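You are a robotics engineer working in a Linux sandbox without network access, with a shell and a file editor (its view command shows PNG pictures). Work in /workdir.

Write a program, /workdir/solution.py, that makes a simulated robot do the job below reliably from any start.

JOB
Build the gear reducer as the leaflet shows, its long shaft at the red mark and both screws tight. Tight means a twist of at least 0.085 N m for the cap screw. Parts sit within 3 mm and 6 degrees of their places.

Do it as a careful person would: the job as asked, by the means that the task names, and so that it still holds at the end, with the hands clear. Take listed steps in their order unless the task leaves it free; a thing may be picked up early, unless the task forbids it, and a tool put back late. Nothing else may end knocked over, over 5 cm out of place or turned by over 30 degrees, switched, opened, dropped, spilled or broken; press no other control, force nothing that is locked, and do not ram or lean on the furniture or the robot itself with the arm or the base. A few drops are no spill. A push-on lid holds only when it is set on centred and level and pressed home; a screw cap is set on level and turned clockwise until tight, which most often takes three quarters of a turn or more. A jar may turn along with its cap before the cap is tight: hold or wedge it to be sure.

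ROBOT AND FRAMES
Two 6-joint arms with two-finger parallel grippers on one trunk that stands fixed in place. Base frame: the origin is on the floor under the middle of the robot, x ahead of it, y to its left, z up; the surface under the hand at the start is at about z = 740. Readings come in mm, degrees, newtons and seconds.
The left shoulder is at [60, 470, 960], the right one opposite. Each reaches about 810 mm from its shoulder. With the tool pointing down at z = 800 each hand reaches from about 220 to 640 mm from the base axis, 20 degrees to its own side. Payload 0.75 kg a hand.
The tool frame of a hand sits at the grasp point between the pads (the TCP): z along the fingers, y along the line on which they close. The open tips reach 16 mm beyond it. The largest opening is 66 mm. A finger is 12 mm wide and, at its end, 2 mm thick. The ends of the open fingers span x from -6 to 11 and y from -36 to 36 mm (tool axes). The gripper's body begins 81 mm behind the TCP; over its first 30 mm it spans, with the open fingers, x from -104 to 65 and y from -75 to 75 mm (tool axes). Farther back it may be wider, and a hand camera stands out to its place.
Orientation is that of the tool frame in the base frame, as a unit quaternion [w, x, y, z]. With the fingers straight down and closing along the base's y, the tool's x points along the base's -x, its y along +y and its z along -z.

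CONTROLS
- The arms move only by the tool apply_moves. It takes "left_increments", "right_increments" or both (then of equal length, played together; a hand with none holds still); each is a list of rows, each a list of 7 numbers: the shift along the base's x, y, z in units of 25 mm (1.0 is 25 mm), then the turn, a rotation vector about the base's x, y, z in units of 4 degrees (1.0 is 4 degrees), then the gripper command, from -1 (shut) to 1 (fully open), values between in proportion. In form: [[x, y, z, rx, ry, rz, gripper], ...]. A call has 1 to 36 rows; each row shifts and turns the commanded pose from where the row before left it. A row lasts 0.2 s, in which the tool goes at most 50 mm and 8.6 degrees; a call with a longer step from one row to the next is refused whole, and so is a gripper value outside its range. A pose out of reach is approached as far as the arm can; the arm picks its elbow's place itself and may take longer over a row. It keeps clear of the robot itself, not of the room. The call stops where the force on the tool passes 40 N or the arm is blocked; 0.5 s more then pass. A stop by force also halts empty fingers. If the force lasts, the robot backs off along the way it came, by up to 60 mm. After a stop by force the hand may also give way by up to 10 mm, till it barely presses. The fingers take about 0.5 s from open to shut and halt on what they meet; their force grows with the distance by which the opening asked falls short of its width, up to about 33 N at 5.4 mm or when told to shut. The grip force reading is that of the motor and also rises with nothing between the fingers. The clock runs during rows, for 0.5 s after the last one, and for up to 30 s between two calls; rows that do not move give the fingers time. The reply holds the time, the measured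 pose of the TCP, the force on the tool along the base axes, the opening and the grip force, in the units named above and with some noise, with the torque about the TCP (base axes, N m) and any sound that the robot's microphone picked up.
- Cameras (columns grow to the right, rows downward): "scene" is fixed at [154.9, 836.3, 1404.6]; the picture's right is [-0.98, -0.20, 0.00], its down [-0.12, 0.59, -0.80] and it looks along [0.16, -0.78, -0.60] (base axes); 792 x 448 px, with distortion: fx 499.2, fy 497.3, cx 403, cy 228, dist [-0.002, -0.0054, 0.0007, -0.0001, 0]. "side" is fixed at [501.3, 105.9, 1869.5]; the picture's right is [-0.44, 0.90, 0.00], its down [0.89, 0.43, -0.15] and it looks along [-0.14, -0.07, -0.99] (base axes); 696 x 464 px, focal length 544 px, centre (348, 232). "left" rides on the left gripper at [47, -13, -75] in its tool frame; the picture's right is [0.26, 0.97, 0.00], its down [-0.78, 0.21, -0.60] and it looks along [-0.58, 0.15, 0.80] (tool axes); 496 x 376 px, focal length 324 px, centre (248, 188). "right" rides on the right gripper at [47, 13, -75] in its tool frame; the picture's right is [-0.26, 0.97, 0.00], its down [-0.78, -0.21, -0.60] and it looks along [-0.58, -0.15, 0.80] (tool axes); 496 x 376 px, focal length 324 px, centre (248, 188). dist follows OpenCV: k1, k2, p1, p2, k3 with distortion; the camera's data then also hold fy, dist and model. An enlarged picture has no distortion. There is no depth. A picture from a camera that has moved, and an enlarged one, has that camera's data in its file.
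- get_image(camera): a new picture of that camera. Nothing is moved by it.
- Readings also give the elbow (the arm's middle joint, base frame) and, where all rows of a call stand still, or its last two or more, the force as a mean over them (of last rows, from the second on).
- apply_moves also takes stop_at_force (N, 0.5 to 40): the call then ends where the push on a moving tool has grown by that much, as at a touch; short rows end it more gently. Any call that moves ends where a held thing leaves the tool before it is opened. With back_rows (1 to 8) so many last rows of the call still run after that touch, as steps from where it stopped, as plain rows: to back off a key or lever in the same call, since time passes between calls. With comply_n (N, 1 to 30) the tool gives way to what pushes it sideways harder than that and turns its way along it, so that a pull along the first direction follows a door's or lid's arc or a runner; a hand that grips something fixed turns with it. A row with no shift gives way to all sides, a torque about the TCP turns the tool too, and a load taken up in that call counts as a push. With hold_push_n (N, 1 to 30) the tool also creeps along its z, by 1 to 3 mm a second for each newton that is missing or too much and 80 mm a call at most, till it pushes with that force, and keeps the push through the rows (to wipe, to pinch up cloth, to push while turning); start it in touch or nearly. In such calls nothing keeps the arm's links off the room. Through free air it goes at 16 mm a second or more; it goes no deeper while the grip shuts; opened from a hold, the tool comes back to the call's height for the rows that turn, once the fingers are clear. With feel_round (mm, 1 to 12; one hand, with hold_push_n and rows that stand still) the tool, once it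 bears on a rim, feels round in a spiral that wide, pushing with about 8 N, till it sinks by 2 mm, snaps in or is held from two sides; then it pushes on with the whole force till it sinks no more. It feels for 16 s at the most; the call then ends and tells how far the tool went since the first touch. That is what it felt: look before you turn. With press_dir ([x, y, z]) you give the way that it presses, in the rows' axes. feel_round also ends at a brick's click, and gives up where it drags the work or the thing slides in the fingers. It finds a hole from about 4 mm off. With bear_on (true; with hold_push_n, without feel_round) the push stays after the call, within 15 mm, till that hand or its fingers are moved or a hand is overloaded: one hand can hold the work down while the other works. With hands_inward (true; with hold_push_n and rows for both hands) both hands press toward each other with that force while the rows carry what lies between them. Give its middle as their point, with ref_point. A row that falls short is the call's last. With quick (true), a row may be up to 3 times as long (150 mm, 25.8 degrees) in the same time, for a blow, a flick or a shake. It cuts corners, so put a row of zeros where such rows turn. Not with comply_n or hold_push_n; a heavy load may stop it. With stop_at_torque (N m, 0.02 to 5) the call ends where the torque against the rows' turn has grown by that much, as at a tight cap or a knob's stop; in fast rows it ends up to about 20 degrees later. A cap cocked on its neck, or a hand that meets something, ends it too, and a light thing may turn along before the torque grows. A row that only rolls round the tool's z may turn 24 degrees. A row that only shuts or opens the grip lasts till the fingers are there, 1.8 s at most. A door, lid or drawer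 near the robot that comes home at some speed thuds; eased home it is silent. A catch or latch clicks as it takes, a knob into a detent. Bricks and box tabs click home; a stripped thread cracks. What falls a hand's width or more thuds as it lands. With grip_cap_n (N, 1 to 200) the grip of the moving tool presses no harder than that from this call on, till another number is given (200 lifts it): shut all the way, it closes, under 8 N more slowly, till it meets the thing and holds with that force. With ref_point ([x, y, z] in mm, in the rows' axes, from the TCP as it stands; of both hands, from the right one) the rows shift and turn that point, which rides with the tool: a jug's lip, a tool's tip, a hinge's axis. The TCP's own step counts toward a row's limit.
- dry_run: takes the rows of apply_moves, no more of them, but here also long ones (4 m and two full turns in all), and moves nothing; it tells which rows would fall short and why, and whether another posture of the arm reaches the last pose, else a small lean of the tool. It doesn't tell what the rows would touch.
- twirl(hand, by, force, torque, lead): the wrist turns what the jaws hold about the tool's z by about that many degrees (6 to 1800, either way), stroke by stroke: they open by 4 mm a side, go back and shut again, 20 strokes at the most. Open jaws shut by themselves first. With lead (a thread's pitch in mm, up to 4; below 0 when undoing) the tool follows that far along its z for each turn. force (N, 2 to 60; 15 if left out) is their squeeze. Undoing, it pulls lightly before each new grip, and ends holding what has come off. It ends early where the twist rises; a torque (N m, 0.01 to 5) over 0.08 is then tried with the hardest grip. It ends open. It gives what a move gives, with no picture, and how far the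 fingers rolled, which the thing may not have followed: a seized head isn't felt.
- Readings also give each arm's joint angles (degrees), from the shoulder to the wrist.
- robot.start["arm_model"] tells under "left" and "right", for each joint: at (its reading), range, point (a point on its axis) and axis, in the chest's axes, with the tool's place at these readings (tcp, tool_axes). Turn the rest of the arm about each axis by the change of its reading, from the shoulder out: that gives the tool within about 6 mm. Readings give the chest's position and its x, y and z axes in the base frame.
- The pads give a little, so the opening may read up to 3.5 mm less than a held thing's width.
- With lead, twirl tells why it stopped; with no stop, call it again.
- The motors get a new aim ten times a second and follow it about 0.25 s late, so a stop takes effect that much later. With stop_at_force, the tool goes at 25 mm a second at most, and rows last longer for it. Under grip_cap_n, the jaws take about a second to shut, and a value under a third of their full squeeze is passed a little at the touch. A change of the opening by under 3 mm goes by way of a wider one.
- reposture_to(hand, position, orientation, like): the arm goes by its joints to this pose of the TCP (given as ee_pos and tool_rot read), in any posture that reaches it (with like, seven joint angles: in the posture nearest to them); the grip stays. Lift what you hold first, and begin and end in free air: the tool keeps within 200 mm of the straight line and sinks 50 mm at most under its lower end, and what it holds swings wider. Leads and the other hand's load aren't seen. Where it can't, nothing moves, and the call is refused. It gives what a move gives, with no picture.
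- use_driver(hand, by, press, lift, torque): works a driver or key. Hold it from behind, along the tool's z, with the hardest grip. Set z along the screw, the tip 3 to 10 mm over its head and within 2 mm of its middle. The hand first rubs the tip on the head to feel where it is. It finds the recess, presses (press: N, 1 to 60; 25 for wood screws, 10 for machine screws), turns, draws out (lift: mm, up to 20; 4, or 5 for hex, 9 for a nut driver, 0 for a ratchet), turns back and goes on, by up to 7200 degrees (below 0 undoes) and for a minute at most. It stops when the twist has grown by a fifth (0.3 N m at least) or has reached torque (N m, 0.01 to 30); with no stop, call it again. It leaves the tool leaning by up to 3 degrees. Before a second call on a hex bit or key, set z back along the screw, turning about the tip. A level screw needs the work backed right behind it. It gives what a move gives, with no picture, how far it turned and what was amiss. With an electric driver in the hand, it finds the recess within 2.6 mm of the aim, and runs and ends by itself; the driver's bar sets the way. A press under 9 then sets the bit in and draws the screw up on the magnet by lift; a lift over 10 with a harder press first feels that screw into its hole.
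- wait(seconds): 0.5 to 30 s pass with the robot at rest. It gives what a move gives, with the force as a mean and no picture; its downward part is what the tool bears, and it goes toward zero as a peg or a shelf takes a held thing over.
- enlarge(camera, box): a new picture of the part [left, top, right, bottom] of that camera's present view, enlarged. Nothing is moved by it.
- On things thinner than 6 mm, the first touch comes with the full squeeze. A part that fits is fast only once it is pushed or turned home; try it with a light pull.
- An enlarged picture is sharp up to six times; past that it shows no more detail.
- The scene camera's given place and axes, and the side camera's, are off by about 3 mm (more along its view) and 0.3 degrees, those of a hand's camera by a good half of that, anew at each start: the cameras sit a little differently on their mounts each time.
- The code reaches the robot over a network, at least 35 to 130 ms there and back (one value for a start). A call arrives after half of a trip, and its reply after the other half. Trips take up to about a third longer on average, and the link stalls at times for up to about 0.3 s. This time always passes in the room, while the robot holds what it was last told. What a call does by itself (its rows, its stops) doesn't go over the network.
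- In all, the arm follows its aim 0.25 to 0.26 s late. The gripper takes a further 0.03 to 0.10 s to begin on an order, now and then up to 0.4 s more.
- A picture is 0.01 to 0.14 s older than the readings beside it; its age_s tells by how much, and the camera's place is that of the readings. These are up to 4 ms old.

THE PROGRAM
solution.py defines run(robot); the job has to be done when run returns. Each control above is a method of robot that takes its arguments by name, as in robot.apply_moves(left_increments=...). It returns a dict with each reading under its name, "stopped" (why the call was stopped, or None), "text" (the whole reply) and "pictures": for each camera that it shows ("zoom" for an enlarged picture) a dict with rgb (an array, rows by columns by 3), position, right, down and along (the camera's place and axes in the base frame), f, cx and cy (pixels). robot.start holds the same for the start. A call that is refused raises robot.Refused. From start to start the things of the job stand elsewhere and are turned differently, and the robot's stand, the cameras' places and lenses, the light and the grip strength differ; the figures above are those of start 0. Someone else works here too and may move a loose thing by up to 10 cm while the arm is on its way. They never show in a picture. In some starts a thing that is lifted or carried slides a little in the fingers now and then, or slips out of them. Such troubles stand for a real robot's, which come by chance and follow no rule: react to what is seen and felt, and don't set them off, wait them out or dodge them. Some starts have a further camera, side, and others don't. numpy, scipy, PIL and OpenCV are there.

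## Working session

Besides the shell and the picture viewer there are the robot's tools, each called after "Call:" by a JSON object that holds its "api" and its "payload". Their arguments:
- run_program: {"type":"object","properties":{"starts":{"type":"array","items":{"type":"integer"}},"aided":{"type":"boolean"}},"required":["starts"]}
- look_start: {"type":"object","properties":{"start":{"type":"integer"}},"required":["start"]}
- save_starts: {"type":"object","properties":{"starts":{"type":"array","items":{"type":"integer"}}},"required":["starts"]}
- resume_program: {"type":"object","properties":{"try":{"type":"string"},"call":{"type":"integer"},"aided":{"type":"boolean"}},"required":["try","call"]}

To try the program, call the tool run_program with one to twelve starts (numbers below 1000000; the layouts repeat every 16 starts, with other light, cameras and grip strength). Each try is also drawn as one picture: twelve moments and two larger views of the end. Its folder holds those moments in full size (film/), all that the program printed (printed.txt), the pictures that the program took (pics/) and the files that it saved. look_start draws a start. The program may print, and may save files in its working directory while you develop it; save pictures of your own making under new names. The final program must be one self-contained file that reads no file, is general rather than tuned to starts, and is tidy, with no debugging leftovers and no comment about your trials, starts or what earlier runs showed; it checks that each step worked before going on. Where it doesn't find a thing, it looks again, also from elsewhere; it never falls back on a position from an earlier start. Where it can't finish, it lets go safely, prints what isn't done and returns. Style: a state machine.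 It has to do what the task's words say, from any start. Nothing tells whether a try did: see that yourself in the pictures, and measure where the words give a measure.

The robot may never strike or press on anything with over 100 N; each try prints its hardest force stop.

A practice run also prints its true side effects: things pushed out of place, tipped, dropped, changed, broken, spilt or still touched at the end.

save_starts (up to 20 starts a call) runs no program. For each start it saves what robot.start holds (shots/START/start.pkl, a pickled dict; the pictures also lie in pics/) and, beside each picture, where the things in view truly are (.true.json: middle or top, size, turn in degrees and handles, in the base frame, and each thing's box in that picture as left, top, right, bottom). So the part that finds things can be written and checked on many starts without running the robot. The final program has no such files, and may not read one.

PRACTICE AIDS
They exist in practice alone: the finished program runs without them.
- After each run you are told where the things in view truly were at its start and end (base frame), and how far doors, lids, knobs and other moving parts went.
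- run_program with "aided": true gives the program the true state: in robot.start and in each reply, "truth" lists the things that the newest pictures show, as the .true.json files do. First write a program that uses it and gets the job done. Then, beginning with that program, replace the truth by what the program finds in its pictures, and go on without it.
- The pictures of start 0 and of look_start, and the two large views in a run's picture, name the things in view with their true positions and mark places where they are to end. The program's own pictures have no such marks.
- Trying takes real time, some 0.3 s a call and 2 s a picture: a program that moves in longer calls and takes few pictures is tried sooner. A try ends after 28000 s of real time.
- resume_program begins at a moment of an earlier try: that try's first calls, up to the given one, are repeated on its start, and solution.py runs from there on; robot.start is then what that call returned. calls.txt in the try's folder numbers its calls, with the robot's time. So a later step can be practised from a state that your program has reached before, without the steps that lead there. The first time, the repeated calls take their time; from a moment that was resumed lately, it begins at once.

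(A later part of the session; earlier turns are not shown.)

Call:
{"api": "run_program", "payload": {"starts": [268,269,270,271,272,273,274,275,276,277,278,279]}}

```text
start 268: the program ran to its end; ended at 1347 s after 879 calls; force stops 0; side effects: none; picture: runs/032_start268/film.png
truly, at the start (base frame, mm): reducer base middle [454.0, -19.0, 786.0], turned 74.0 degrees; flanged housing middle [328.0, 262.0, 751.0], turned -147.0 degrees; ball bearing middle [474.0, 393.0, 746.0], turned -74.0 degrees; long shaft middle [475.0, 250.0, 795.0], turned -90.0 degrees; flanged housing middle [583.0, 283.0, 750.0], turned -57.0 degrees; ball bearing middle [311.0, 350.0, 746.0], turned -34.0 degrees; short shaft middle [475.0, 190.0, 786.0], turned -90.0 degrees; flanged housing middle [298.0, 154.0, 751.0], turned -126.0 degrees; ball bearing middle [253.0, 275.0, 746.0], turned 21.0 degrees; stepped shaft middle [475.0, 310.0, 786.0], turned -90.0 degrees; small gear middle [432.0, -221.0, 751.0], turned -99.0 degrees; large gear middle [299.0, -258.0, 751.0], turned -107.0 degrees; small gear middle [412.0, -329.0, 751.0], turned -55.0 degrees; large gear middle [252.0, -422.0, 751.0], turned -171.0 degrees; bridge bar middle [291.0, -56.0, 757.0], turned -96.0 degrees; hand wheel middle [360.0, -485.0, 751.0], turned 17.0 degrees
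truly, at the end (base frame, mm): reducer base middle [452.0, -18.0, 786.0], turned 75.0 degrees; flanged housing middle [467.0, 41.0, 765.0], turned -15.0 degrees; ball bearing middle [437.0, -76.0, 774.0], turned -128.0 degrees; long shaft middle [437.0, -75.0, 813.0], turned -77.0 degrees; flanged housing middle [452.0, -17.0, 764.0], turned -15.0 degrees; ball bearing middle [452.0, -17.0, 774.0], turned -147.0 degrees; short shaft middle [452.0, -17.0, 804.0], turned -92.0 degrees; flanged housing middle [437.0, -76.0, 765.0], turned 166.0 degrees; ball bearing middle [467.0, 41.0, 774.0], turned -177.0 degrees; stepped shaft middle [467.0, 41.0, 804.0], turned -138.0 degrees; small gear middle [437.0, -76.0, 794.0], turned -81.0 degrees; large gear middle [452.0, -17.0, 794.0], turned -155.0 degrees; small gear middle [452.0, -17.0, 816.0], turned -28.0 degrees; large gear middle [467.0, 41.0, 816.0], turned 103.0 degrees; bridge bar middle [452.0, -17.0, 837.0], turned -105.0 degrees; hand wheel middle [437.0, -75.0, 859.0], turned 102.0 degrees
Setback with 14 steps to go: the bearing doesn't sit in its place
Setback with 14 steps to go: the bearing doesn't sit in its place
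The reducer is built and both screws are tight.

start 269: the program ran to its end; ended at 1381 s after 865 calls; force stops 0; side effects: none; picture: runs/032_start269/film.png
truly, at the start (base frame, mm): reducer base middle [404.0, 64.0, 786.0], turned -94.0 degrees; flanged housing middle [291.0, 258.0, 751.0], turned -107.0 degrees; ball bearing middle [384.0, 498.0, 746.0], turned 82.0 degrees; long shaft middle [435.0, 340.0, 795.0], turned -92.0 degrees; flanged housing middle [539.0, 420.0, 750.0], turned 55.0 degrees; ball bearing middle [393.0, 547.0, 746.0], turned 180.0 degrees; short shaft middle [433.0, 280.0, 786.0], turned -92.0 degrees; flanged housing middle [543.0, 208.0, 751.0], turned -173.0 degrees; ball bearing middle [544.0, 108.0, 746.0], turned -57.0 degrees; stepped shaft middle [437.0, 400.0, 786.0], turned -92.0 degrees; small gear middle [415.0, -147.0, 751.0], turned -109.0 degrees; large gear middle [280.0, -195.0, 751.0], turned 43.0 degrees; small gear middle [395.0, -221.0, 751.0], turned -75.0 degrees; large gear middle [380.0, -369.0, 751.0], turned -21.0 degrees; bridge bar middle [272.0, 17.0, 757.0], turned -77.0 degrees; hand wheel middle [560.0, 19.0, 751.0], turned -158.0 degrees
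truly, at the end (base frame, mm): reducer base middle [404.0, 64.0, 786.0], turned -94.0 degrees; flanged housing middle [400.0, 5.0, 765.0], turned 176.0 degrees; ball bearing middle [405.0, 64.0, 774.0], turned 19.0 degrees; long shaft middle [409.0, 124.0, 813.0], turned -140.0 degrees; flanged housing middle [405.0, 64.0, 764.0], turned -4.0 degrees; ball bearing middle [409.0, 124.0, 774.0], turned 138.0 degrees; short shaft middle [405.0, 64.0, 804.0], turned -140.0 degrees; flanged housing middle [409.0, 124.0, 765.0], turned 176.0 degrees; ball bearing middle [401.0, 5.0, 774.0], turned -72.0 degrees; stepped shaft middle [400.0, 5.0, 804.0], turned -139.0 degrees; small gear middle [405.0, 64.0, 816.0], turned -140.0 degrees; large gear middle [401.0, 5.0, 816.0], turned 41.0 degrees; small gear middle [410.0, 124.0, 794.0], turned -19.0 degrees; large gear middle [405.0, 64.0, 794.0], turned -20.0 degrees; bridge bar middle [405.0, 64.0, 837.0], turned -94.0 degrees; hand wheel middle [410.0, 124.0, 859.0], turned -143.0 degrees
The reducer is built and both screws are tight.

start 270: the program ran to its end; ended at 1587 s after 937 calls; force stops 0; side effects: none; picture: runs/032_start270/film.png
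truly, at the start (base frame, mm): reducer base middle [528.0, 3.0, 786.0], turned 88.0 degrees; flanged housing middle [365.0, 289.0, 751.0], turned -173.0 degrees; ball bearing middle [400.0, 173.0, 746.0], turned 73.0 degrees; long shaft middle [532.0, 248.0, 795.0], turned -89.0 degrees; flanged housing middle [331.0, 188.0, 750.0], turned -64.0 degrees; ball bearing middle [459.0, 287.0, 754.0], turned -101.0 degrees; short shaft middle [534.0, 188.0, 786.0], turned -89.0 degrees; flanged housing middle [547.0, 427.0, 751.0], turned -79.0 degrees; ball bearing middle [339.0, 368.0, 746.0], turned 76.0 degrees; stepped shaft middle [531.0, 308.0, 786.0], turned -89.0 degrees; small gear middle [490.0, -324.0, 751.0], turned 179.0 degrees; large gear middle [360.0, -246.0, 751.0], turned -79.0 degrees; small gear middle [486.0, -416.0, 751.0], turned 8.0 degrees; large gear middle [308.0, -459.0, 751.0], turned -107.0 degrees; bridge bar middle [382.0, -36.0, 757.0], turned -64.0 degrees; hand wheel middle [512.0, -484.0, 751.0], turned 26.0 degrees
truly, at the end (base frame, mm): reducer base middle [526.0, 4.0, 786.0], turned 89.0 degrees; flanged housing middle [527.0, 64.0, 765.0], turned 179.0 degrees; ball bearing middle [524.0, -56.0, 774.0], turned 55.0 degrees; long shaft middle [525.0, -56.0, 813.0], turned -164.0 degrees; flanged housing middle [525.0, 4.0, 764.0], turned -1.0 degrees; ball bearing middle [525.0, 4.0, 774.0], turned -63.0 degrees; short shaft middle [525.0, 4.0, 804.0], turned -75.0 degrees; flanged housing middle [524.0, -56.0, 765.0], turned 179.0 degrees; ball bearing middle [527.0, 64.0, 774.0], turned -6.0 degrees; stepped shaft middle [527.0, 64.0, 804.0], turned -132.0 degrees; small gear middle [525.0, -57.0, 794.0], turned -104.0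 degrees; large gear middle [525.0, 4.0, 794.0], turned -15.0 degrees; small gear middle [525.0, 4.0, 816.0], turned 102.0 degrees; large gear middle [527.0, 64.0, 816.0], turned -13.0 degrees; bridge bar middle [526.0, 4.0, 837.0], turned -91.0 degrees; hand wheel middle [525.0, -56.0, 859.0], turned 139.0 degrees
Setback with 19 steps to go: the blue housing isn't where it was
Setback with 3 steps to go: the right hand met something on its way
The reducer is built and both screws are tight.

start 271: the program ran to its end; ended at 1904 s after 1179 calls; force stops 0; side effects: none; picture: runs/032_start271/film.png
truly, at the start (base frame, mm): reducer base middle [527.0, -44.0, 786.0], turned -86.0 degrees; flanged housing middle [377.0, 298.0, 751.0], turned 25.0 degrees; ball bearing middle [613.0, 161.0, 746.0], turned 29.0 degrees; long shaft middle [529.0, 261.0, 795.0], turned -91.0 degrees; flanged housing middle [625.0, 373.0, 750.0], turned 10.0 degrees; ball bearing middle [290.0, 146.0, 746.0], turned 160.0 degrees; short shaft middle [528.0, 201.0, 786.0], turned -91.0 degrees; flanged housing middle [388.0, 158.0, 751.0], turned 176.0 degrees; ball bearing middle [307.0, 370.0, 746.0], turned 61.0 degrees; stepped shaft middle [531.0, 321.0, 786.0], turned -91.0 degrees; small gear middle [512.0, -232.0, 751.0], turned -165.0 degrees; large gear middle [345.0, -280.0, 751.0], turned -72.0 degrees; small gear middle [509.0, -307.0, 751.0], turned -53.0 degrees; large gear middle [350.0, -476.0, 751.0], turned 42.0 degrees; bridge bar middle [332.0, -56.0, 757.0], turned -90.0 degrees; hand wheel middle [561.0, -405.0, 751.0], turned 72.0 degrees
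truly, at the end (base frame, mm): reducer base middle [526.0, -45.0, 786.0], turned -86.0 degrees; flanged housing middle [530.0, -104.0, 765.0], turned 4.0 degrees; ball bearing middle [526.0, -44.0, 774.0], turned 35.0 degrees; long shaft middle [522.0, 16.0, 813.0], turned -142.0 degrees; flanged housing middle [526.0, -44.0, 764.0], turned 4.0 degrees; ball bearing middle [522.0, 16.0, 774.0], turned 154.0 degrees; short shaft middle [526.0, -44.0, 804.0], turned -159.0 degrees; flanged housing middle [522.0, 15.0, 765.0], turned -176.0 degrees; ball bearing middle [531.0, -104.0, 774.0], turned -30.0 degrees; stepped shaft middle [530.0, -104.0, 804.0], turned 178.0 degrees; small gear middle [526.0, -44.0, 816.0], turned -162.0 degrees; large gear middle [526.0, -44.0, 794.0], turned 25.0 degrees; small gear middle [522.0, 16.0, 794.0], turned -139.0 degrees; large gear middle [530.0, -104.0, 816.0], turned 174.0 degrees; bridge bar middle [526.0, -44.0, 837.0], turned -86.0 degrees; hand wheel middle [521.0, 16.0, 859.0], turned 38.0 degrees
Setback with 19 steps to go: the blue housing hangs 11 mm above its place
Setback with 19 steps to go: the blue housing can't be seated with this grip
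Setback with 18 steps to go: the green housing isn't where it was
Setback with 7 steps to go: the right hand met something on its way
Setback with 7 steps to go: the large gear can't be seated with this grip
Setback with 5 steps to go: the screw can't be seated with this grip
The reducer is built and both screws are tight.

start 272: the program ran to its end; ended at 3437 s after 2133 calls; force stops 0; side effects: none; picture: runs/032_start272/film.png
truly, at the start (base frame, mm): reducer base middle [397.0, 48.0, 786.0], turned -92.0 degrees; flanged housing middle [269.0, 377.0, 751.0], turned 168.0 degrees; ball bearing middle [337.0, 408.0, 746.0], turned -133.0 degrees; long shaft middle [476.0, 334.0, 795.0], turned -95.0 degrees; flanged housing middle [241.0, 300.0, 750.0], turned 171.0 degrees; ball bearing middle [492.0, 135.0, 746.0], turned -131.0 degrees; short shaft middle [470.0, 275.0, 786.0], turned -95.0 degrees; flanged housing middle [331.0, 264.0, 751.0], turned 75.0 degrees; ball bearing middle [486.0, 191.0, 746.0], turned 55.0 degrees; stepped shaft middle [481.0, 394.0, 786.0], turned -95.0 degrees; small gear middle [280.0, -126.0, 751.0], turned -110.0 degrees; large gear middle [266.0, -237.0, 751.0], turned 5.0 degrees; small gear middle [424.0, -251.0, 751.0], turned -36.0 degrees; large gear middle [327.0, -361.0, 751.0], turned 73.0 degrees; bridge bar middle [280.0, 50.0, 757.0], turned -97.0 degrees; hand wheel middle [535.0, -365.0, 751.0], turned 106.0 degrees
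truly, at the end (base frame, mm): reducer base middle [397.0, 47.0, 786.0], turned -92.0 degrees; flanged housing middle [394.0, -13.0, 765.0], turned -2.0 degrees; ball bearing middle [397.0, 47.0, 778.0], turned -162.0 degrees; long shaft middle [399.0, 108.0, 813.0], turned 153.0 degrees; flanged housing middle [397.0, 47.0, 764.0], turned 178.0 degrees; ball bearing middle [394.0, -13.0, 774.0], turned -154.0 degrees; short shaft middle [409.0, 16.0, 781.0], turned -156.0 degrees; flanged housing middle [399.0, 108.0, 765.0], turned -2.0 degrees; ball bearing middle [399.0, 108.0, 774.0], turned 38.0 degrees; stepped shaft middle [394.0, -13.0, 804.0], turned -151.0 degrees; small gear middle [399.0, 108.0, 794.0], turned 152.0 degrees; large gear middle [397.0, 48.0, 801.0], turned 50.0 degrees; small gear middle [424.0, -251.0, 751.0], turned -36.0 degrees; large gear middle [327.0, -361.0, 751.0], turned 73.0 degrees; bridge bar middle [280.0, 50.0, 757.0], turned -97.0 degrees; hand wheel middle [535.0, -365.0, 751.0], turned 106.0 degrees
Setback with 9 steps to go: the large gear doesn't sit in its place
Setback with 9 steps to go: the large gear doesn't sit in its place
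Setback with 9 steps to go: the large gear doesn't sit in its place
Setback with 9 steps to go: the large gear doesn't sit in its place
Setback with 9 steps to go: the large gear doesn't sit in its place
Setback with 9 steps to go: the large gear doesn't sit in its place
Setback with 9 steps to go: the large gear doesn't sit in its place
Setback with 9 steps to go: the large gear doesn't sit in its place
Setback with 9 steps to go: the large gear doesn't sit in its place
Setback with 9 steps to go: the large gear doesn't sit in its place
Setback with 9 steps to go: the large gear doesn't sit in its place
Setback with 9 steps to go: the large gear doesn't sit in its place
Setback with 9 steps to go: the large gear doesn't sit in its place
Setback with 9 steps to go: the large gear doesn't sit in its place
Setback with 9 steps to go: the large gear doesn't sit in its place
Setback with 9 steps to go: the large gear doesn't sit in its place
Setback with 9 steps to go: the large gear has moved
Setback with 9 steps to go: the large gear doesn't sit in its place
Setback with 9 steps to go: the large gear doesn't sit in its place
Setback with 9 steps to go: the large gear doesn't sit in its place
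Setback with 9 steps to go: the large gear doesn't sit in its place
Giving up: the large gear doesn't sit in its place
Not done: seating a large gear, +0 mm along the base; seating a small gear, +0 mm along the base; seating a large gear, +60 mm along the base; seating a bridge bar, +0 mm along the base; seating a screw, -118 mm along the base; seating a screw, +118 mm along the base; tightening the screw -118 mm along the base; tightening the screw +118 mm along the base; seating a hand wheel, -60 mm along the base

start 273: the program ran to its end; ended at 2332 s after 1409 calls; force stops 0; side effects: none; picture: runs/032_start273/film.png
truly, at the start (base frame, mm): reducer base middle [565.0, 29.0, 786.0], turned 90.0 degrees; flanged housing middle [441.0, 368.0, 751.0], turned -48.0 degrees; ball bearing middle [367.0, 218.0, 746.0], turned -102.0 degrees; long shaft middle [620.0, 324.0, 795.0], turned -96.0 degrees; flanged housing middle [347.0, 442.0, 750.0], turned 46.0 degrees; ball bearing middle [549.0, 501.0, 746.0], turned -101.0 degrees; short shaft middle [613.0, 264.0, 786.0], turned -96.0 degrees; flanged housing middle [478.0, 226.0, 751.0], turned -88.0 degrees; ball bearing middle [588.0, 399.0, 754.0], turned 70.0 degrees; stepped shaft middle [626.0, 383.0, 786.0], turned -96.0 degrees; small gear middle [514.0, -163.0, 751.0], turned -58.0 degrees; large gear middle [363.0, -219.0, 751.0], turned 3.0 degrees; small gear middle [473.0, -261.0, 751.0], turned 31.0 degrees; large gear middle [433.0, -388.0, 751.0], turned -115.0 degrees; bridge bar middle [393.0, -26.0, 757.0], turned -93.0 degrees; hand wheel middle [650.0, -474.0, 751.0], turned 131.0 degrees
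truly, at the end (base frame, mm): reducer base middle [566.0, 28.0, 786.0], turned 88.0 degrees; flanged housing middle [564.0, -32.0, 765.0], turned -2.0 degrees; long shaft middle [564.0, -31.0, 813.0], turned -67.0 degrees; flanged housing middle [566.0, 29.0, 764.0], turned -2.0 degrees; ball bearing middle [564.0, -31.0, 774.0], turned 141.0 degrees; short shaft middle [566.0, 29.0, 804.0], turned -114.0 degrees; flanged housing middle [568.0, 88.0, 765.0], turned -2.0 degrees; ball bearing middle [568.0, 89.0, 774.0], turned 65.0 degrees; stepped shaft middle [568.0, 89.0, 804.0], turned -126.0 degrees; small gear middle [564.0, -31.0, 794.0], turned -63.0 degrees; large gear middle [566.0, 29.0, 794.0], turned 70.0 degrees; small gear middle [566.0, 29.0, 816.0], turned 63.0 degrees; large gear middle [568.0, 89.0, 816.0], turned 52.0 degrees; bridge bar middle [566.0, 29.0, 837.0], turned -92.0 degrees; hand wheel middle [564.0, -31.0, 859.0], turned 173.0 degrees; cap screw middle [570.0, 146.0, 827.0], turned -64.0 degrees
Setback with 18 steps to go: the green housing isn't where it was
Setback with 10 steps to go: the small gear hangs 45 mm above its place
Setback with 10 steps to go: the small gear can't be seated with this grip
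Setback with 9 steps to go: the large gear sticks on its way down
Setback with 4 steps to go: the screw hangs 20 mm above its place
Setback with 3 steps to go: the screw's head wasn't caught
Setback with 1 steps to go: the hand wheel hangs 13 mm above its place
The reducer is built and both screws are tight.

start 274: the program ran to its end; ended at 1425 s after 940 calls; force stops 0; side effects: none; picture: runs/032_start274/film.png
truly, at the start (base frame, mm): reducer base middle [443.0, 34.0, 786.0], turned -95.0 degrees; flanged housing middle [369.0, 520.0, 751.0], turned -1.0 degrees; ball bearing middle [352.0, 424.0, 746.0], turned 176.0 degrees; long shaft middle [488.0, 293.0, 795.0], turned -87.0 degrees; flanged housing middle [281.0, 414.0, 750.0], turned -116.0 degrees; ball bearing middle [641.0, 300.0, 746.0], turned -18.0 degrees; short shaft middle [492.0, 233.0, 786.0], turned -87.0 degrees; flanged housing middle [329.0, 294.0, 751.0], turned 179.0 degrees; ball bearing middle [546.0, 125.0, 746.0], turned 62.0 degrees; stepped shaft middle [485.0, 353.0, 786.0], turned -87.0 degrees; small gear middle [407.0, -207.0, 751.0], turned 103.0 degrees; large gear middle [304.0, -212.0, 751.0], turned -80.0 degrees; small gear middle [420.0, -287.0, 751.0], turned -126.0 degrees; large gear middle [327.0, -475.0, 751.0], turned -87.0 degrees; bridge bar middle [318.0, 112.0, 757.0], turned -96.0 degrees; hand wheel middle [258.0, -357.0, 751.0], turned -121.0 degrees
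truly, at the end (base frame, mm): reducer base middle [442.0, 33.0, 786.0], turned -95.0 degrees; flanged housing middle [437.0, -26.0, 765.0], turned -5.0 degrees; ball bearing middle [448.0, 93.0, 774.0], turned 131.0 degrees; long shaft middle [448.0, 93.0, 813.0], turned -161.0 degrees; flanged housing middle [443.0, 34.0, 764.0], turned -5.0 degrees; ball bearing middle [437.0, -26.0, 774.0], turned -50.0 degrees; short shaft middle [378.0, -10.0, 758.0], turned -121.0 degrees; flanged housing middle [448.0, 94.0, 765.0], turned 175.0 degrees; ball bearing middle [443.0, 34.0, 774.0], turned 58.0 degrees; stepped shaft middle [437.0, -26.0, 804.0], turned -136.0 degrees; small gear middle [448.0, 93.0, 794.0], turned 143.0 degrees; large gear middle [441.0, 32.0, 791.0], turned -88.0 degrees; small gear middle [441.0, 35.0, 813.0], turned -147.0 degrees; large gear middle [437.0, -26.0, 816.0], turned -16.0 degrees; bridge bar middle [442.0, 33.0, 837.0], turned -95.0 degrees; hand wheel middle [448.0, 94.0, 859.0], turned -101.0 degrees
Setback with 9 steps to go: the large gear sticks on its way down
Setback with 6 steps to go: the bridge bar doesn't sit in its place
Setback with 5 steps to go: the screw has tipped over
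Setback with 5 steps to go: the screw can't be seated with this grip
The reducer is built and both screws are tight.

start 275: the program ran to its end; ended at 2929 s after 1880 calls; force stops 0; side effects: none; picture: runs/032_start275/film.png
truly, at the start (base frame, mm): reducer base middle [522.0, -6.0, 786.0], turned -104.0 degrees; flanged housing middle [333.0, 271.0, 751.0], turned 170.0 degrees; ball bearing middle [392.0, 208.0, 746.0], turned -99.0 degrees; long shaft middle [548.0, 247.0, 795.0], turned -90.0 degrees; flanged housing middle [494.0, 412.0, 750.0], turned 77.0 degrees; ball bearing middle [297.0, 383.0, 746.0], turned -24.0 degrees; short shaft middle [547.0, 187.0, 786.0], turned -90.0 degrees; flanged housing middle [355.0, 129.0, 751.0], turned -80.0 degrees; ball bearing middle [416.0, 285.0, 746.0], turned 105.0 degrees; stepped shaft middle [548.0, 307.0, 786.0], turned -90.0 degrees; small gear middle [435.0, -223.0, 751.0], turned -123.0 degrees; large gear middle [313.0, -284.0, 751.0], turned 8.0 degrees; small gear middle [439.0, -327.0, 751.0], turned -150.0 degrees; large gear middle [343.0, -436.0, 751.0], turned 82.0 degrees; bridge bar middle [345.0, -87.0, 757.0], turned -86.0 degrees; hand wheel middle [508.0, -438.0, 751.0], turned 77.0 degrees
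truly, at the end (base frame, mm): reducer base middle [522.0, -6.0, 786.0], turned -104.0 degrees; flanged housing middle [508.0, -64.0, 765.0], turned 166.0 degrees; ball bearing middle [536.0, 53.0, 774.0], turned -58.0 degrees; long shaft middle [536.0, 53.0, 813.0], turned -131.0 degrees; flanged housing middle [522.0, -6.0, 764.0], turned -14.0 degrees; ball bearing middle [508.0, -64.0, 774.0], turned -46.0 degrees; short shaft middle [521.0, -6.0, 804.0], turned -92.0 degrees; flanged housing middle [536.0, 53.0, 765.0], turned -14.0 degrees; ball bearing middle [521.0, -6.0, 774.0], turned 135.0 degrees; stepped shaft middle [508.0, -65.0, 804.0], turned -167.0 degrees; small gear middle [536.0, 53.0, 794.0], turned -71.0 degrees; large gear middle [351.0, -181.0, 773.0], turned 46.0 degrees; small gear middle [521.0, -6.0, 816.0], turned -92.0 degrees; large gear middle [521.0, -6.0, 794.0], turned -152.0 degrees; bridge bar middle [345.0, -87.0, 757.0], turned -86.0 degrees; hand wheel middle [508.0, -438.0, 751.0], turned 77.0 degrees
Setback with 9 steps to go: the large gear slipped from the fingers
Setback with 7 steps to go: not found: large gear
Setback with 7 steps to go: not found: large gear
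Setback with 7 steps to go: not found: large gear
Setback with 7 steps to go: not found: large gear
Setback with 7 steps to go: not found: large gear
Setback with 7 steps to go: not found: large gear
Setback with 7 steps to go: not found: large gear
Setback with 7 steps to go: not found: large gear
Setback with 7 steps to go: not found: large gear
Setback with 7 steps to go: not found: large gear
Setback with 7 steps to go: not found: large gear
Setback with 7 steps to go: not found: large gear
Setback with 7 steps to go: not found: large gear
Setback with 7 steps to go: not found: large gear
Setback with 7 steps to go: not found: large gear
Setback with 7 steps to go: not found: large gear
Setback with 7 steps to go: not found: large gear
Setback with 7 steps to go: not found: large gear
Setback with 7 steps to go: not found: large gear
Setback with 7 steps to go: not found: large gear
Setback with 7 steps to go: not found: large gear
Giving up: not found: large gear
Not done: seating a large gear, +60 mm along the base; seating a bridge bar, +0 mm along the base; seating a screw, -118 mm along the base; seating a screw, +118 mm along the base; tightening the screw -118 mm along the base; tightening the screw +118 mm along the base; seating a hand wheel, -60 mm along the base

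start 276: the program ran to its end; ended at 1852 s after 1210 calls; force stops 0; side effects: none; picture: runs/032_start276/film.png
truly, at the start (base frame, mm): reducer base middle [556.0, 66.0, 786.0], turned -70.0 degrees; flanged housing middle [368.0, 412.0, 751.0], turned 166.0 degrees; ball bearing middle [436.0, 90.0, 746.0], turned 0.0 degrees; long shaft middle [575.0, 350.0, 795.0], turned -90.0 degrees; flanged housing middle [667.0, 464.0, 750.0], turned 14.0 degrees; ball bearing middle [706.0, 220.0, 746.0], turned 84.0 degrees; short shaft middle [575.0, 290.0, 786.0], turned -90.0 degrees; flanged housing middle [413.0, 271.0, 751.0], turned -12.0 degrees; ball bearing middle [413.0, 350.0, 746.0], turned 165.0 degrees; stepped shaft middle [575.0, 410.0, 786.0], turned -90.0 degrees; small gear middle [506.0, -167.0, 751.0], turned -41.0 degrees; large gear middle [391.0, -185.0, 751.0], turned -77.0 degrees; small gear middle [455.0, -291.0, 751.0], turned -77.0 degrees; large gear middle [429.0, -394.0, 751.0], turned -54.0 degrees; bridge bar middle [375.0, 56.0, 757.0], turned -96.0 degrees; hand wheel middle [552.0, -328.0, 751.0], turned -153.0 degrees
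truly, at the end (base frame, mm): reducer base middle [553.0, 65.0, 786.0], turned -70.0 degrees; flanged housing middle [572.0, 9.0, 765.0], turned -160.0 degrees; ball bearing middle [532.0, 121.0, 774.0], turned 2.0 degrees; long shaft middle [532.0, 121.0, 813.0], turned -107.0 degrees; flanged housing middle [553.0, 65.0, 764.0], turned 20.0 degrees; ball bearing middle [573.0, 8.0, 774.0], turned 63.0 degrees; short shaft middle [553.0, 65.0, 805.0], turned -136.0 degrees; flanged housing middle [532.0, 121.0, 765.0], turned 20.0 degrees; ball bearing middle [553.0, 65.0, 774.0], turned 87.0 degrees; stepped shaft middle [572.0, 8.0, 804.0], turned -63.0 degrees; small gear middle [553.0, 65.0, 816.0], turned -16.0 degrees; large gear middle [553.0, 65.0, 794.0], turned -19.0 degrees; small gear middle [532.0, 121.0, 794.0], turned -51.0 degrees; large gear middle [572.0, 8.0, 816.0], turned 59.0 degrees; bridge bar middle [552.0, 64.0, 837.0], turned -70.0 degrees; hand wheel middle [532.0, 121.0, 859.0], turned -47.0 degrees
Setback with 9 steps to go: the large gear sticks on its way down
Setback with 4 steps to go: the screw can't be seated with this grip
Setback with 4 steps to go: the screw can't be seated with this grip
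Setback with 4 steps to go: the screw can't be seated with this grip
The reducer is built and both screws are tight.

start 277: the program ran to its end; ended at 1811 s after 1141 calls; force stops 0; side effects: none; picture: runs/032_start277/film.png
truly, at the start (base frame, mm): reducer base middle [530.0, 35.0, 786.0], turned -75.0 degrees; flanged housing middle [357.0, 308.0, 751.0], turned 108.0 degrees; ball bearing middle [321.0, 77.0, 746.0], turned -121.0 degrees; long shaft middle [571.0, 291.0, 795.0], turned -87.0 degrees; flanged housing middle [457.0, 483.0, 750.0], turned -110.0 degrees; ball bearing middle [375.0, 430.0, 746.0], turned -164.0 degrees; short shaft middle [574.0, 231.0, 786.0], turned -87.0 degrees; flanged housing middle [383.0, 189.0, 751.0], turned -173.0 degrees; ball bearing middle [632.0, 318.0, 746.0], turned 17.0 degrees; stepped shaft middle [568.0, 351.0, 786.0], turned -87.0 degrees; small gear middle [505.0, -204.0, 751.0], turned -80.0 degrees; large gear middle [373.0, -221.0, 751.0], turned -50.0 degrees; small gear middle [504.0, -305.0, 751.0], turned -43.0 degrees; large gear middle [495.0, -507.0, 751.0], turned -58.0 degrees; bridge bar middle [397.0, 2.0, 757.0], turned -87.0 degrees; hand wheel middle [340.0, -327.0, 751.0], turned -91.0 degrees
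truly, at the end (base frame, mm): reducer base middle [531.0, 35.0, 786.0], turned -75.0 degrees; flanged housing middle [547.0, -22.0, 765.0], turned 15.0 degrees; ball bearing middle [516.0, 93.0, 774.0], turned -103.0 degrees; long shaft middle [516.0, 93.0, 813.0], turned -130.0 degrees; flanged housing middle [531.0, 35.0, 764.0], turned -165.0 degrees; ball bearing middle [531.0, 35.0, 774.0], turned 98.0 degrees; short shaft middle [531.0, 35.0, 804.0], turned -101.0 degrees; flanged housing middle [516.0, 93.0, 765.0], turned -165.0 degrees; ball bearing middle [547.0, -23.0, 774.0], turned -99.0 degrees; stepped shaft middle [547.0, -23.0, 804.0], turned -89.0 degrees; small gear middle [531.0, 35.0, 816.0], turned -40.0 degrees; large gear middle [531.0, 35.0, 794.0], turned 20.0 degrees; small gear middle [516.0, 93.0, 794.0], turned -6.0 degrees; large gear middle [547.0, -23.0, 816.0], turned 29.0 degrees; bridge bar middle [531.0, 35.0, 837.0], turned -75.0 degrees; hand wheel middle [516.0, 93.0, 859.0], turned -70.0 degrees
Setback with 5 steps to go: the screw hangs 22 mm above its place
The reducer is built and both screws are tight.

start 278: the program ran to its end; ended at 1713 s after 1068 calls; force stops 0; side effects: none; picture: runs/032_start278/film.png
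truly, at the start (base frame, mm): reducer base middle [469.0, -54.0, 786.0], turned -92.0 degrees; flanged housing middle [225.0, 320.0, 751.0], turned 53.0 degrees; ball bearing middle [516.0, 256.0, 746.0], turned 74.0 degrees; long shaft middle [412.0, 232.0, 795.0], turned -97.0 degrees; flanged housing middle [278.0, 486.0, 750.0], turned 56.0 degrees; ball bearing middle [608.0, 268.0, 746.0], turned -48.0 degrees; short shaft middle [404.0, 172.0, 786.0], turned -97.0 degrees; flanged housing middle [328.0, -111.0, 751.0], turned 112.0 degrees; ball bearing middle [582.0, 346.0, 746.0], turned -92.0 degrees; stepped shaft middle [420.0, 291.0, 786.0], turned -97.0 degrees; small gear middle [369.0, -198.0, 751.0], turned 173.0 degrees; large gear middle [250.0, -264.0, 751.0], turned -114.0 degrees; small gear middle [354.0, -268.0, 751.0], turned -43.0 degrees; large gear middle [335.0, -431.0, 751.0], turned 8.0 degrees; bridge bar middle [219.0, -5.0, 757.0], turned -96.0 degrees; hand wheel middle [205.0, -402.0, 751.0], turned -53.0 degrees
truly, at the end (base frame, mm): reducer base middle [467.0, -54.0, 786.0], turned -91.0 degrees; flanged housing middle [466.0, -114.0, 765.0], turned -1.0 degrees; ball bearing middle [467.0, -55.0, 774.0], turned 23.0 degrees; long shaft middle [469.0, 5.0, 813.0], turned -125.0 degrees; flanged housing middle [467.0, -55.0, 764.0], turned -1.0 degrees; ball bearing middle [466.0, -114.0, 774.0], turned -99.0 degrees; short shaft middle [467.0, -55.0, 804.0], turned -101.0 degrees; flanged housing middle [468.0, 5.0, 765.0], turned 179.0 degrees; ball bearing middle [469.0, 5.0, 774.0], turned -118.0 degrees; stepped shaft middle [466.0, -114.0, 804.0], turned -170.0 degrees; small gear middle [468.0, 5.0, 794.0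], turned -123.0 degrees; large gear middle [467.0, -55.0, 794.0], turned -161.0 degrees; small gear middle [467.0, -55.0, 816.0], turned -41.0 degrees; large gear middle [466.0, -114.0, 816.0], turned 69.0 degrees; bridge bar middle [467.0, -55.0, 837.0], turned 88.0 degrees; hand wheel middle [469.0, 5.0, 859.0], turned -124.0 degrees
Setback with 16 steps to go: the bearing hangs 9 mm above its place
Setback with 7 steps to go: the large gear wasn't caught
Setback with 4 steps to go: the screw has swivelled in the fingers
Setback with 4 steps to go: the screw has swivelled in the fingers
The reducer is built and both screws are tight.

start 279: the program ran to its end; ended at 1731 s after 1115 calls; force stops 0; side effects: none; picture: runs/032_start279/film.png
truly, at the start (base frame, mm): reducer base middle [507.0, -132.0, 786.0], turned 90.0 degrees; flanged housing middle [267.0, 112.0, 751.0], turned 13.0 degrees; ball bearing middle [520.0, 127.0, 746.0], turned -33.0 degrees; long shaft middle [435.0, 177.0, 795.0], turned -84.0 degrees; flanged housing middle [420.0, 364.0, 750.0], turned -14.0 degrees; ball bearing middle [580.0, 65.0, 746.0], turned 87.0 degrees; short shaft middle [441.0, 117.0, 786.0], turned -84.0 degrees; flanged housing middle [239.0, 33.0, 751.0], turned -161.0 degrees; ball bearing middle [422.0, -9.0, 746.0], turned 74.0 degrees; stepped shaft middle [428.0, 236.0, 786.0], turned -84.0 degrees; small gear middle [441.0, -321.0, 751.0], turned -81.0 degrees; large gear middle [263.0, -368.0, 751.0], turned -144.0 degrees; small gear middle [370.0, -407.0, 751.0], turned -61.0 degrees; large gear middle [292.0, -540.0, 751.0], turned -99.0 degrees; bridge bar middle [327.0, -132.0, 757.0], turned -84.0 degrees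; hand wheel middle [560.0, -388.0, 751.0], turned -27.0 degrees
truly, at the end (base frame, mm): reducer base middle [502.0, -131.0, 786.0], turned 92.0 degrees; flanged housing middle [499.0, -71.0, 765.0], turned 2.0 degrees; ball bearing middle [502.0, -131.0, 774.0], turned -100.0 degrees; long shaft middle [503.0, -191.0, 813.0], turned -170.0 degrees; flanged housing middle [501.0, -131.0, 764.0], turned 2.0 degrees; ball bearing middle [499.0, -71.0, 774.0], turned 33.0 degrees; short shaft middle [502.0, -131.0, 804.0], turned -86.0 degrees; flanged housing middle [503.0, -191.0, 765.0], turned -178.0 degrees; ball bearing middle [503.0, -191.0, 774.0], turned 39.0 degrees; stepped shaft middle [499.0, -71.0, 804.0], turned -111.0 degrees; small gear middle [503.0, -191.0, 794.0], turned -106.0 degrees; large gear middle [499.0, -71.0, 816.0], turned 6.0 degrees; small gear middle [502.0, -131.0, 816.0], turned -29.0 degrees; large gear middle [502.0, -131.0, 794.0], turned -22.0 degrees; bridge bar middle [501.0, -131.0, 837.0], turned -88.0 degrees; hand wheel middle [503.0, -191.0, 859.0], turned -55.0 degrees
Setback with 5 steps to go: the screw hangs 19 mm above its place
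Setback with 2 steps to go: the screw's head wasn't caught
The reducer is built and both screws are tight.
```

```bash
cd /workdir; for d in runs/032_start*; do echo $d $(stat -c %y $d/calls.txt | cut -c12-19) $(stat -c %y $d/pics/$(ls $d/pics | head -1) | cut -c12-19); done; python3 dev/ends.py 032; cp /tmp/a.png /tmp/ends032.png; sed -n '/def check/,/def tighten/p' solution.py | head -120; grep -n "    def " solution.py | sed -n '/start\|survey\|choose/,$p' | tail -40
```

```text
runs/032_start268 00:00:00 00:00:00
runs/032_start269 00:00:00 00:00:00
runs/032_start270 00:00:00 00:00:00
runs/032_start271 00:00:00 00:00:00
runs/032_start272 00:00:00 00:00:00
runs/032_start273 00:00:00 00:00:00
runs/032_start274 00:00:00 00:00:00
runs/032_start275 00:00:00 00:00:00
runs/032_start276 00:00:00 00:00:00
runs/032_start277 00:00:00 00:00:00
runs/032_start278 00:00:00 00:00:00
runs/032_start279 00:00:00 00:00:00
268 [(248, 9), (259, 8)]
269 [(230, 11), (240, 7)]
270 [(250, 6), (267, 8)]
271 [(298, 22), (310, 6)]
272 []
273 [(242, 7), (271, 10), (301, 12), (318, 14), (340, 18)]
274 [(276, 7), (287, 7)]
275 []
276 [(270, 7), (310, 35)]
277 [(223, 10), (237, 4), (265, 7), (275, 4), (287, 8), (295, 7)]
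278 [(281, 7), (296, 4)]
279 [(230, 7), (251, 10), (285, 8), (297, 8), (312, 12)]
def check_seated(bench, arm, step, thing, felt):
    """Whether a thing that was let go sits in its place; felt tells that the hand had brought it all the way down.

    Where the first picture leaves a doubt, more are taken."""
    place = bench.reducer.pose @ step.place
    views, doubts = other_views(bench, arm, place[:3, 3] + [0, 0, thing.shape.height], 3), 0
    slop, aside = (max(step.slop, 0.6 * step.hold), 7) if felt and step.hold > 5 else (step.slop, 3.5)
    for _ in chain([None], views):
        miss = sight_seated(bench, arm, step, thing)
        if miss is None:
            continue
        square = thing.shape.fits < 180 or abs(wrap(yaw_of(inv(place) @ thing.pose), 180)) < 6
        if square and abs(miss[5]) < slop and norm(miss[3:5]) < aside and norm(miss[:2]) < aside:
            return True
        doubts += 1
        if doubts > 1:
            break
    return False


def sight_part(bench, arm, thing, point):
    """Measures anew, near the point, a thing in the reducer, which may have turned, leant over or, being a screw, sunk."""
    reducer, shape = bench.reducer, thing.shape
    guess = Thing(shape, reducer.pose @ thing.pose)
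    points = surroundings(guess, 8)
    points[:, 2] = np.maximum(points[:, 2], points[:, 2].max() - 30)
    view = bench.look(arm, point + box_points(-35, 35, -35, 35, 0, 1, 70) if shape is BAR else points)
    others = [(reducer.pose @ T, solid) for other in [Thing(BASE, np.eye(4))] + reducer.shape.things
              if other is not thing for T, solid in other.bodies()] + (arm.held().bodies() if arm.load else [])
    heights = np.array([-2.0, 0.0, 2.0]) if shape is SCREW else np.zeros(1)
    guesses = guess.pose @ spin(shape.turns(guess.pose) if shape.period < 180 else np.zeros(1))[:, None] @ shift(z=heights)
    spread = (0.1, 0.1, 1, 4, 4, 0.5) if shape is BAR else (0.5, 0.5, 5, 2, 2, 0.5 + heights[-1])
    match = fit(view, shape, guesses, spread, 7 if shape is BAR else 3, others, shape.height)
    match = fit(view, shape, match.pose, spread, 0, others, shape.height)
    T = inv(reducer.pose) @ match.pose
    quality, count = (0.7, 25) if isinstance(shape, Shaft) else (0.55, 14)
    if match.quality > quality and match.count > count:
        level = max(T[2, 3], SCREW_SEAT - 1) if shape is SCREW else thing.pose[2, 3]
        reducer.pose = reducer.pose @ shift(*reducer.shape.seat(thing, T, level))


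# ---------------------------------------------------------------- the leaflet's steps, and how to hold things for them

class Step:
    """A shape's place on the base, and the catches at which it may hang on its way down.

    A catch is a level, the method of Fitting that gets past it, and the size of that method's steps."""

    def __init__(self, shape, along, level, catches, play=2.5, pushes=3, slop=2.8, yaw=0.0):
        self.shape, self.along, self.place = shape, along, upright([along, 0, level], yaw)
        self.catches = [(height - level, cure, size) for height, cure, size in catches]
        self.entry = self.catches[0][0]
        self.hold = min(height for height, cure, _ in self.catches if cure != "mesh")  # past this, it is safe to let go
        self.play = play      # it is let go at most this far above its place,
        self.pushes = pushes  # or after so many pushes that get it no farther,
        self.slop = slop      # and must then be seen at most this far above or below

    def __str__(self):
        return "seating a %s, %+.0f mm along the base" % (self.shape.name, self.along)

    def mouths(self, assembly, height):
        """What it has to go into or over at that height above its place."""
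        return [assembly.mouth(along, self.place[2, 3] + height) for along in (Base.seats if self.shape is BAR else [self.along])]

    def mates(self, assembly):
        """The seated things that it has to fit."""
        return [thing for _, thing in self.mouths(assembly, self.entry) + [(None, assembly.partner(self))] if thing]

    def pose(self, reducer):
        """The pose in which it is to be seated; a gear's bore has to match its shaft."""
        return reducer.pose @ self.place @ spin(yaw_of(self.mates(reducer.shape)[0].pose) if self.shape.bore else 0.0)

    def offset(self, reducer, height):
        """How far the mouths at that height lie off its place."""
        middle = np.mean([point for point, _ in self.mouths(reducer.shape, height)], 0)
        return reducer.pose[:2, :2] @ (middle[:2] - self.place[:2, 3])


class Tightening:
    def __init__(self, along):
        self.shape, self.along = SCREW, along
        self.turned = 0.0   # degrees so far
        self.mark = np.inf  # how far the screw stood out when it was last seen to have sunk,
        self.since = 0.0    # and the degrees since then
        self.stops = 0      # strokes that the screw's twist has ended

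    def record(self, standing_out, turn, resisted):
        """Enters a stroke; the pictures tell only within about 4 mm how far the screw stands out."""
        self.turned += turn
        if standing_out < self.mark - 0.8:
            self.mark, self.since = standing_out, 0.0
        if standing_out < 4.8:
            self.since += turn
            self.stops += resisted and (standing_out < 2 or self.turned > 360 * (THREAD - 1.2))

    def is_tight(self):
        """Where slanting fingers hide the twist, they have at last to slip round a head that sinks no more."""
        return self.stops >= 2 or self.since > 720 and self.turned > 360 * (THREAD + 1)

    def __str__(self):
        return "tightening the screw %+.0f mm along the base" % self.along


def leaflet():
    first, middle, last = Base.seats
    housings = list(zip((BLUE_HOUSING, GREEN_HOUSING, BLUE_HOUSING), Base.seats))
    foot, lower, upper, posts, top = 24.0, 43.0, 65.0, Base.height, Base.height + BAR.height
    long, short, flats = (foot + LONG_SHAFT.height, "seek", 2), (foot + SHORT_SHAFT.height, "seek", 2), (foot + 64.5, "swing", 8)
    teeth, lip = Gear.disc + 0.5, (long[0] - BAR.height, "seek", 2)
    return ([Step(shape, x, Base.plate, [(18.8, "corner", 6)], play=2.2, slop=1.7, yaw=90) for shape, x in housings]
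            + [Step(BEARING, x, 28.4, [(Base.plate + shape.height, "seek", 0.8)], play=3, pushes=0, slop=2.2) for shape, x in housings]
            + [Step(shape, x, foot, [(40, "seek", 1.5)], slop=5)
               for shape, x in zip((LONG_SHAFT, SHORT_SHAFT, STEPPED_SHAFT), Base.seats)]
            + [Step(SMALL_GEAR, first, lower, [long, short, flats]),
               Step(LARGE_GEAR, middle, lower, [short, flats, (lower + teeth, "mesh", 2)], pushes=1),
               Step(SMALL_GEAR, middle, upper, [short, flats]),
               Step(LARGE_GEAR, last, upper, [short, flats, (upper + teeth, "mesh", 2)], pushes=1),
               Step(BAR, 0, posts, [long, lip, short], slop=3.5)]
            + [Step(SCREW, x, SCREW_SEAT + THREAD, [(top, "seek", 1.2), (posts, "seek", 1.5)], play=3.5, pushes=1, slop=5)
               for x in Base.posts]
2151:    def survey(self):
2159:    def approach(self):
2174:    def grasp(self):
2198:    def lift_out(self):
2208:    def set_down(self):
2230:    def let_go(self):
2242:    def hover(self):
2246:    def entrance(self):
2249:    def view_place(self, mates):
2260:    def present(self):
2267:    def line_up(self):
2281:    def insert(self):
2294:    def release(self):
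2298:    def check(self):
2312:    def set_aside(self):
2319:    def screw(self):
2323:    def on_head(self, height, heading):
2328:    def reach_screw(self):
2348:    def stroke(self):
2367:    def leave_screw(self):
2376:    def recover(self):
2401:    def give_up(self):
2416:    def finish(self):
```

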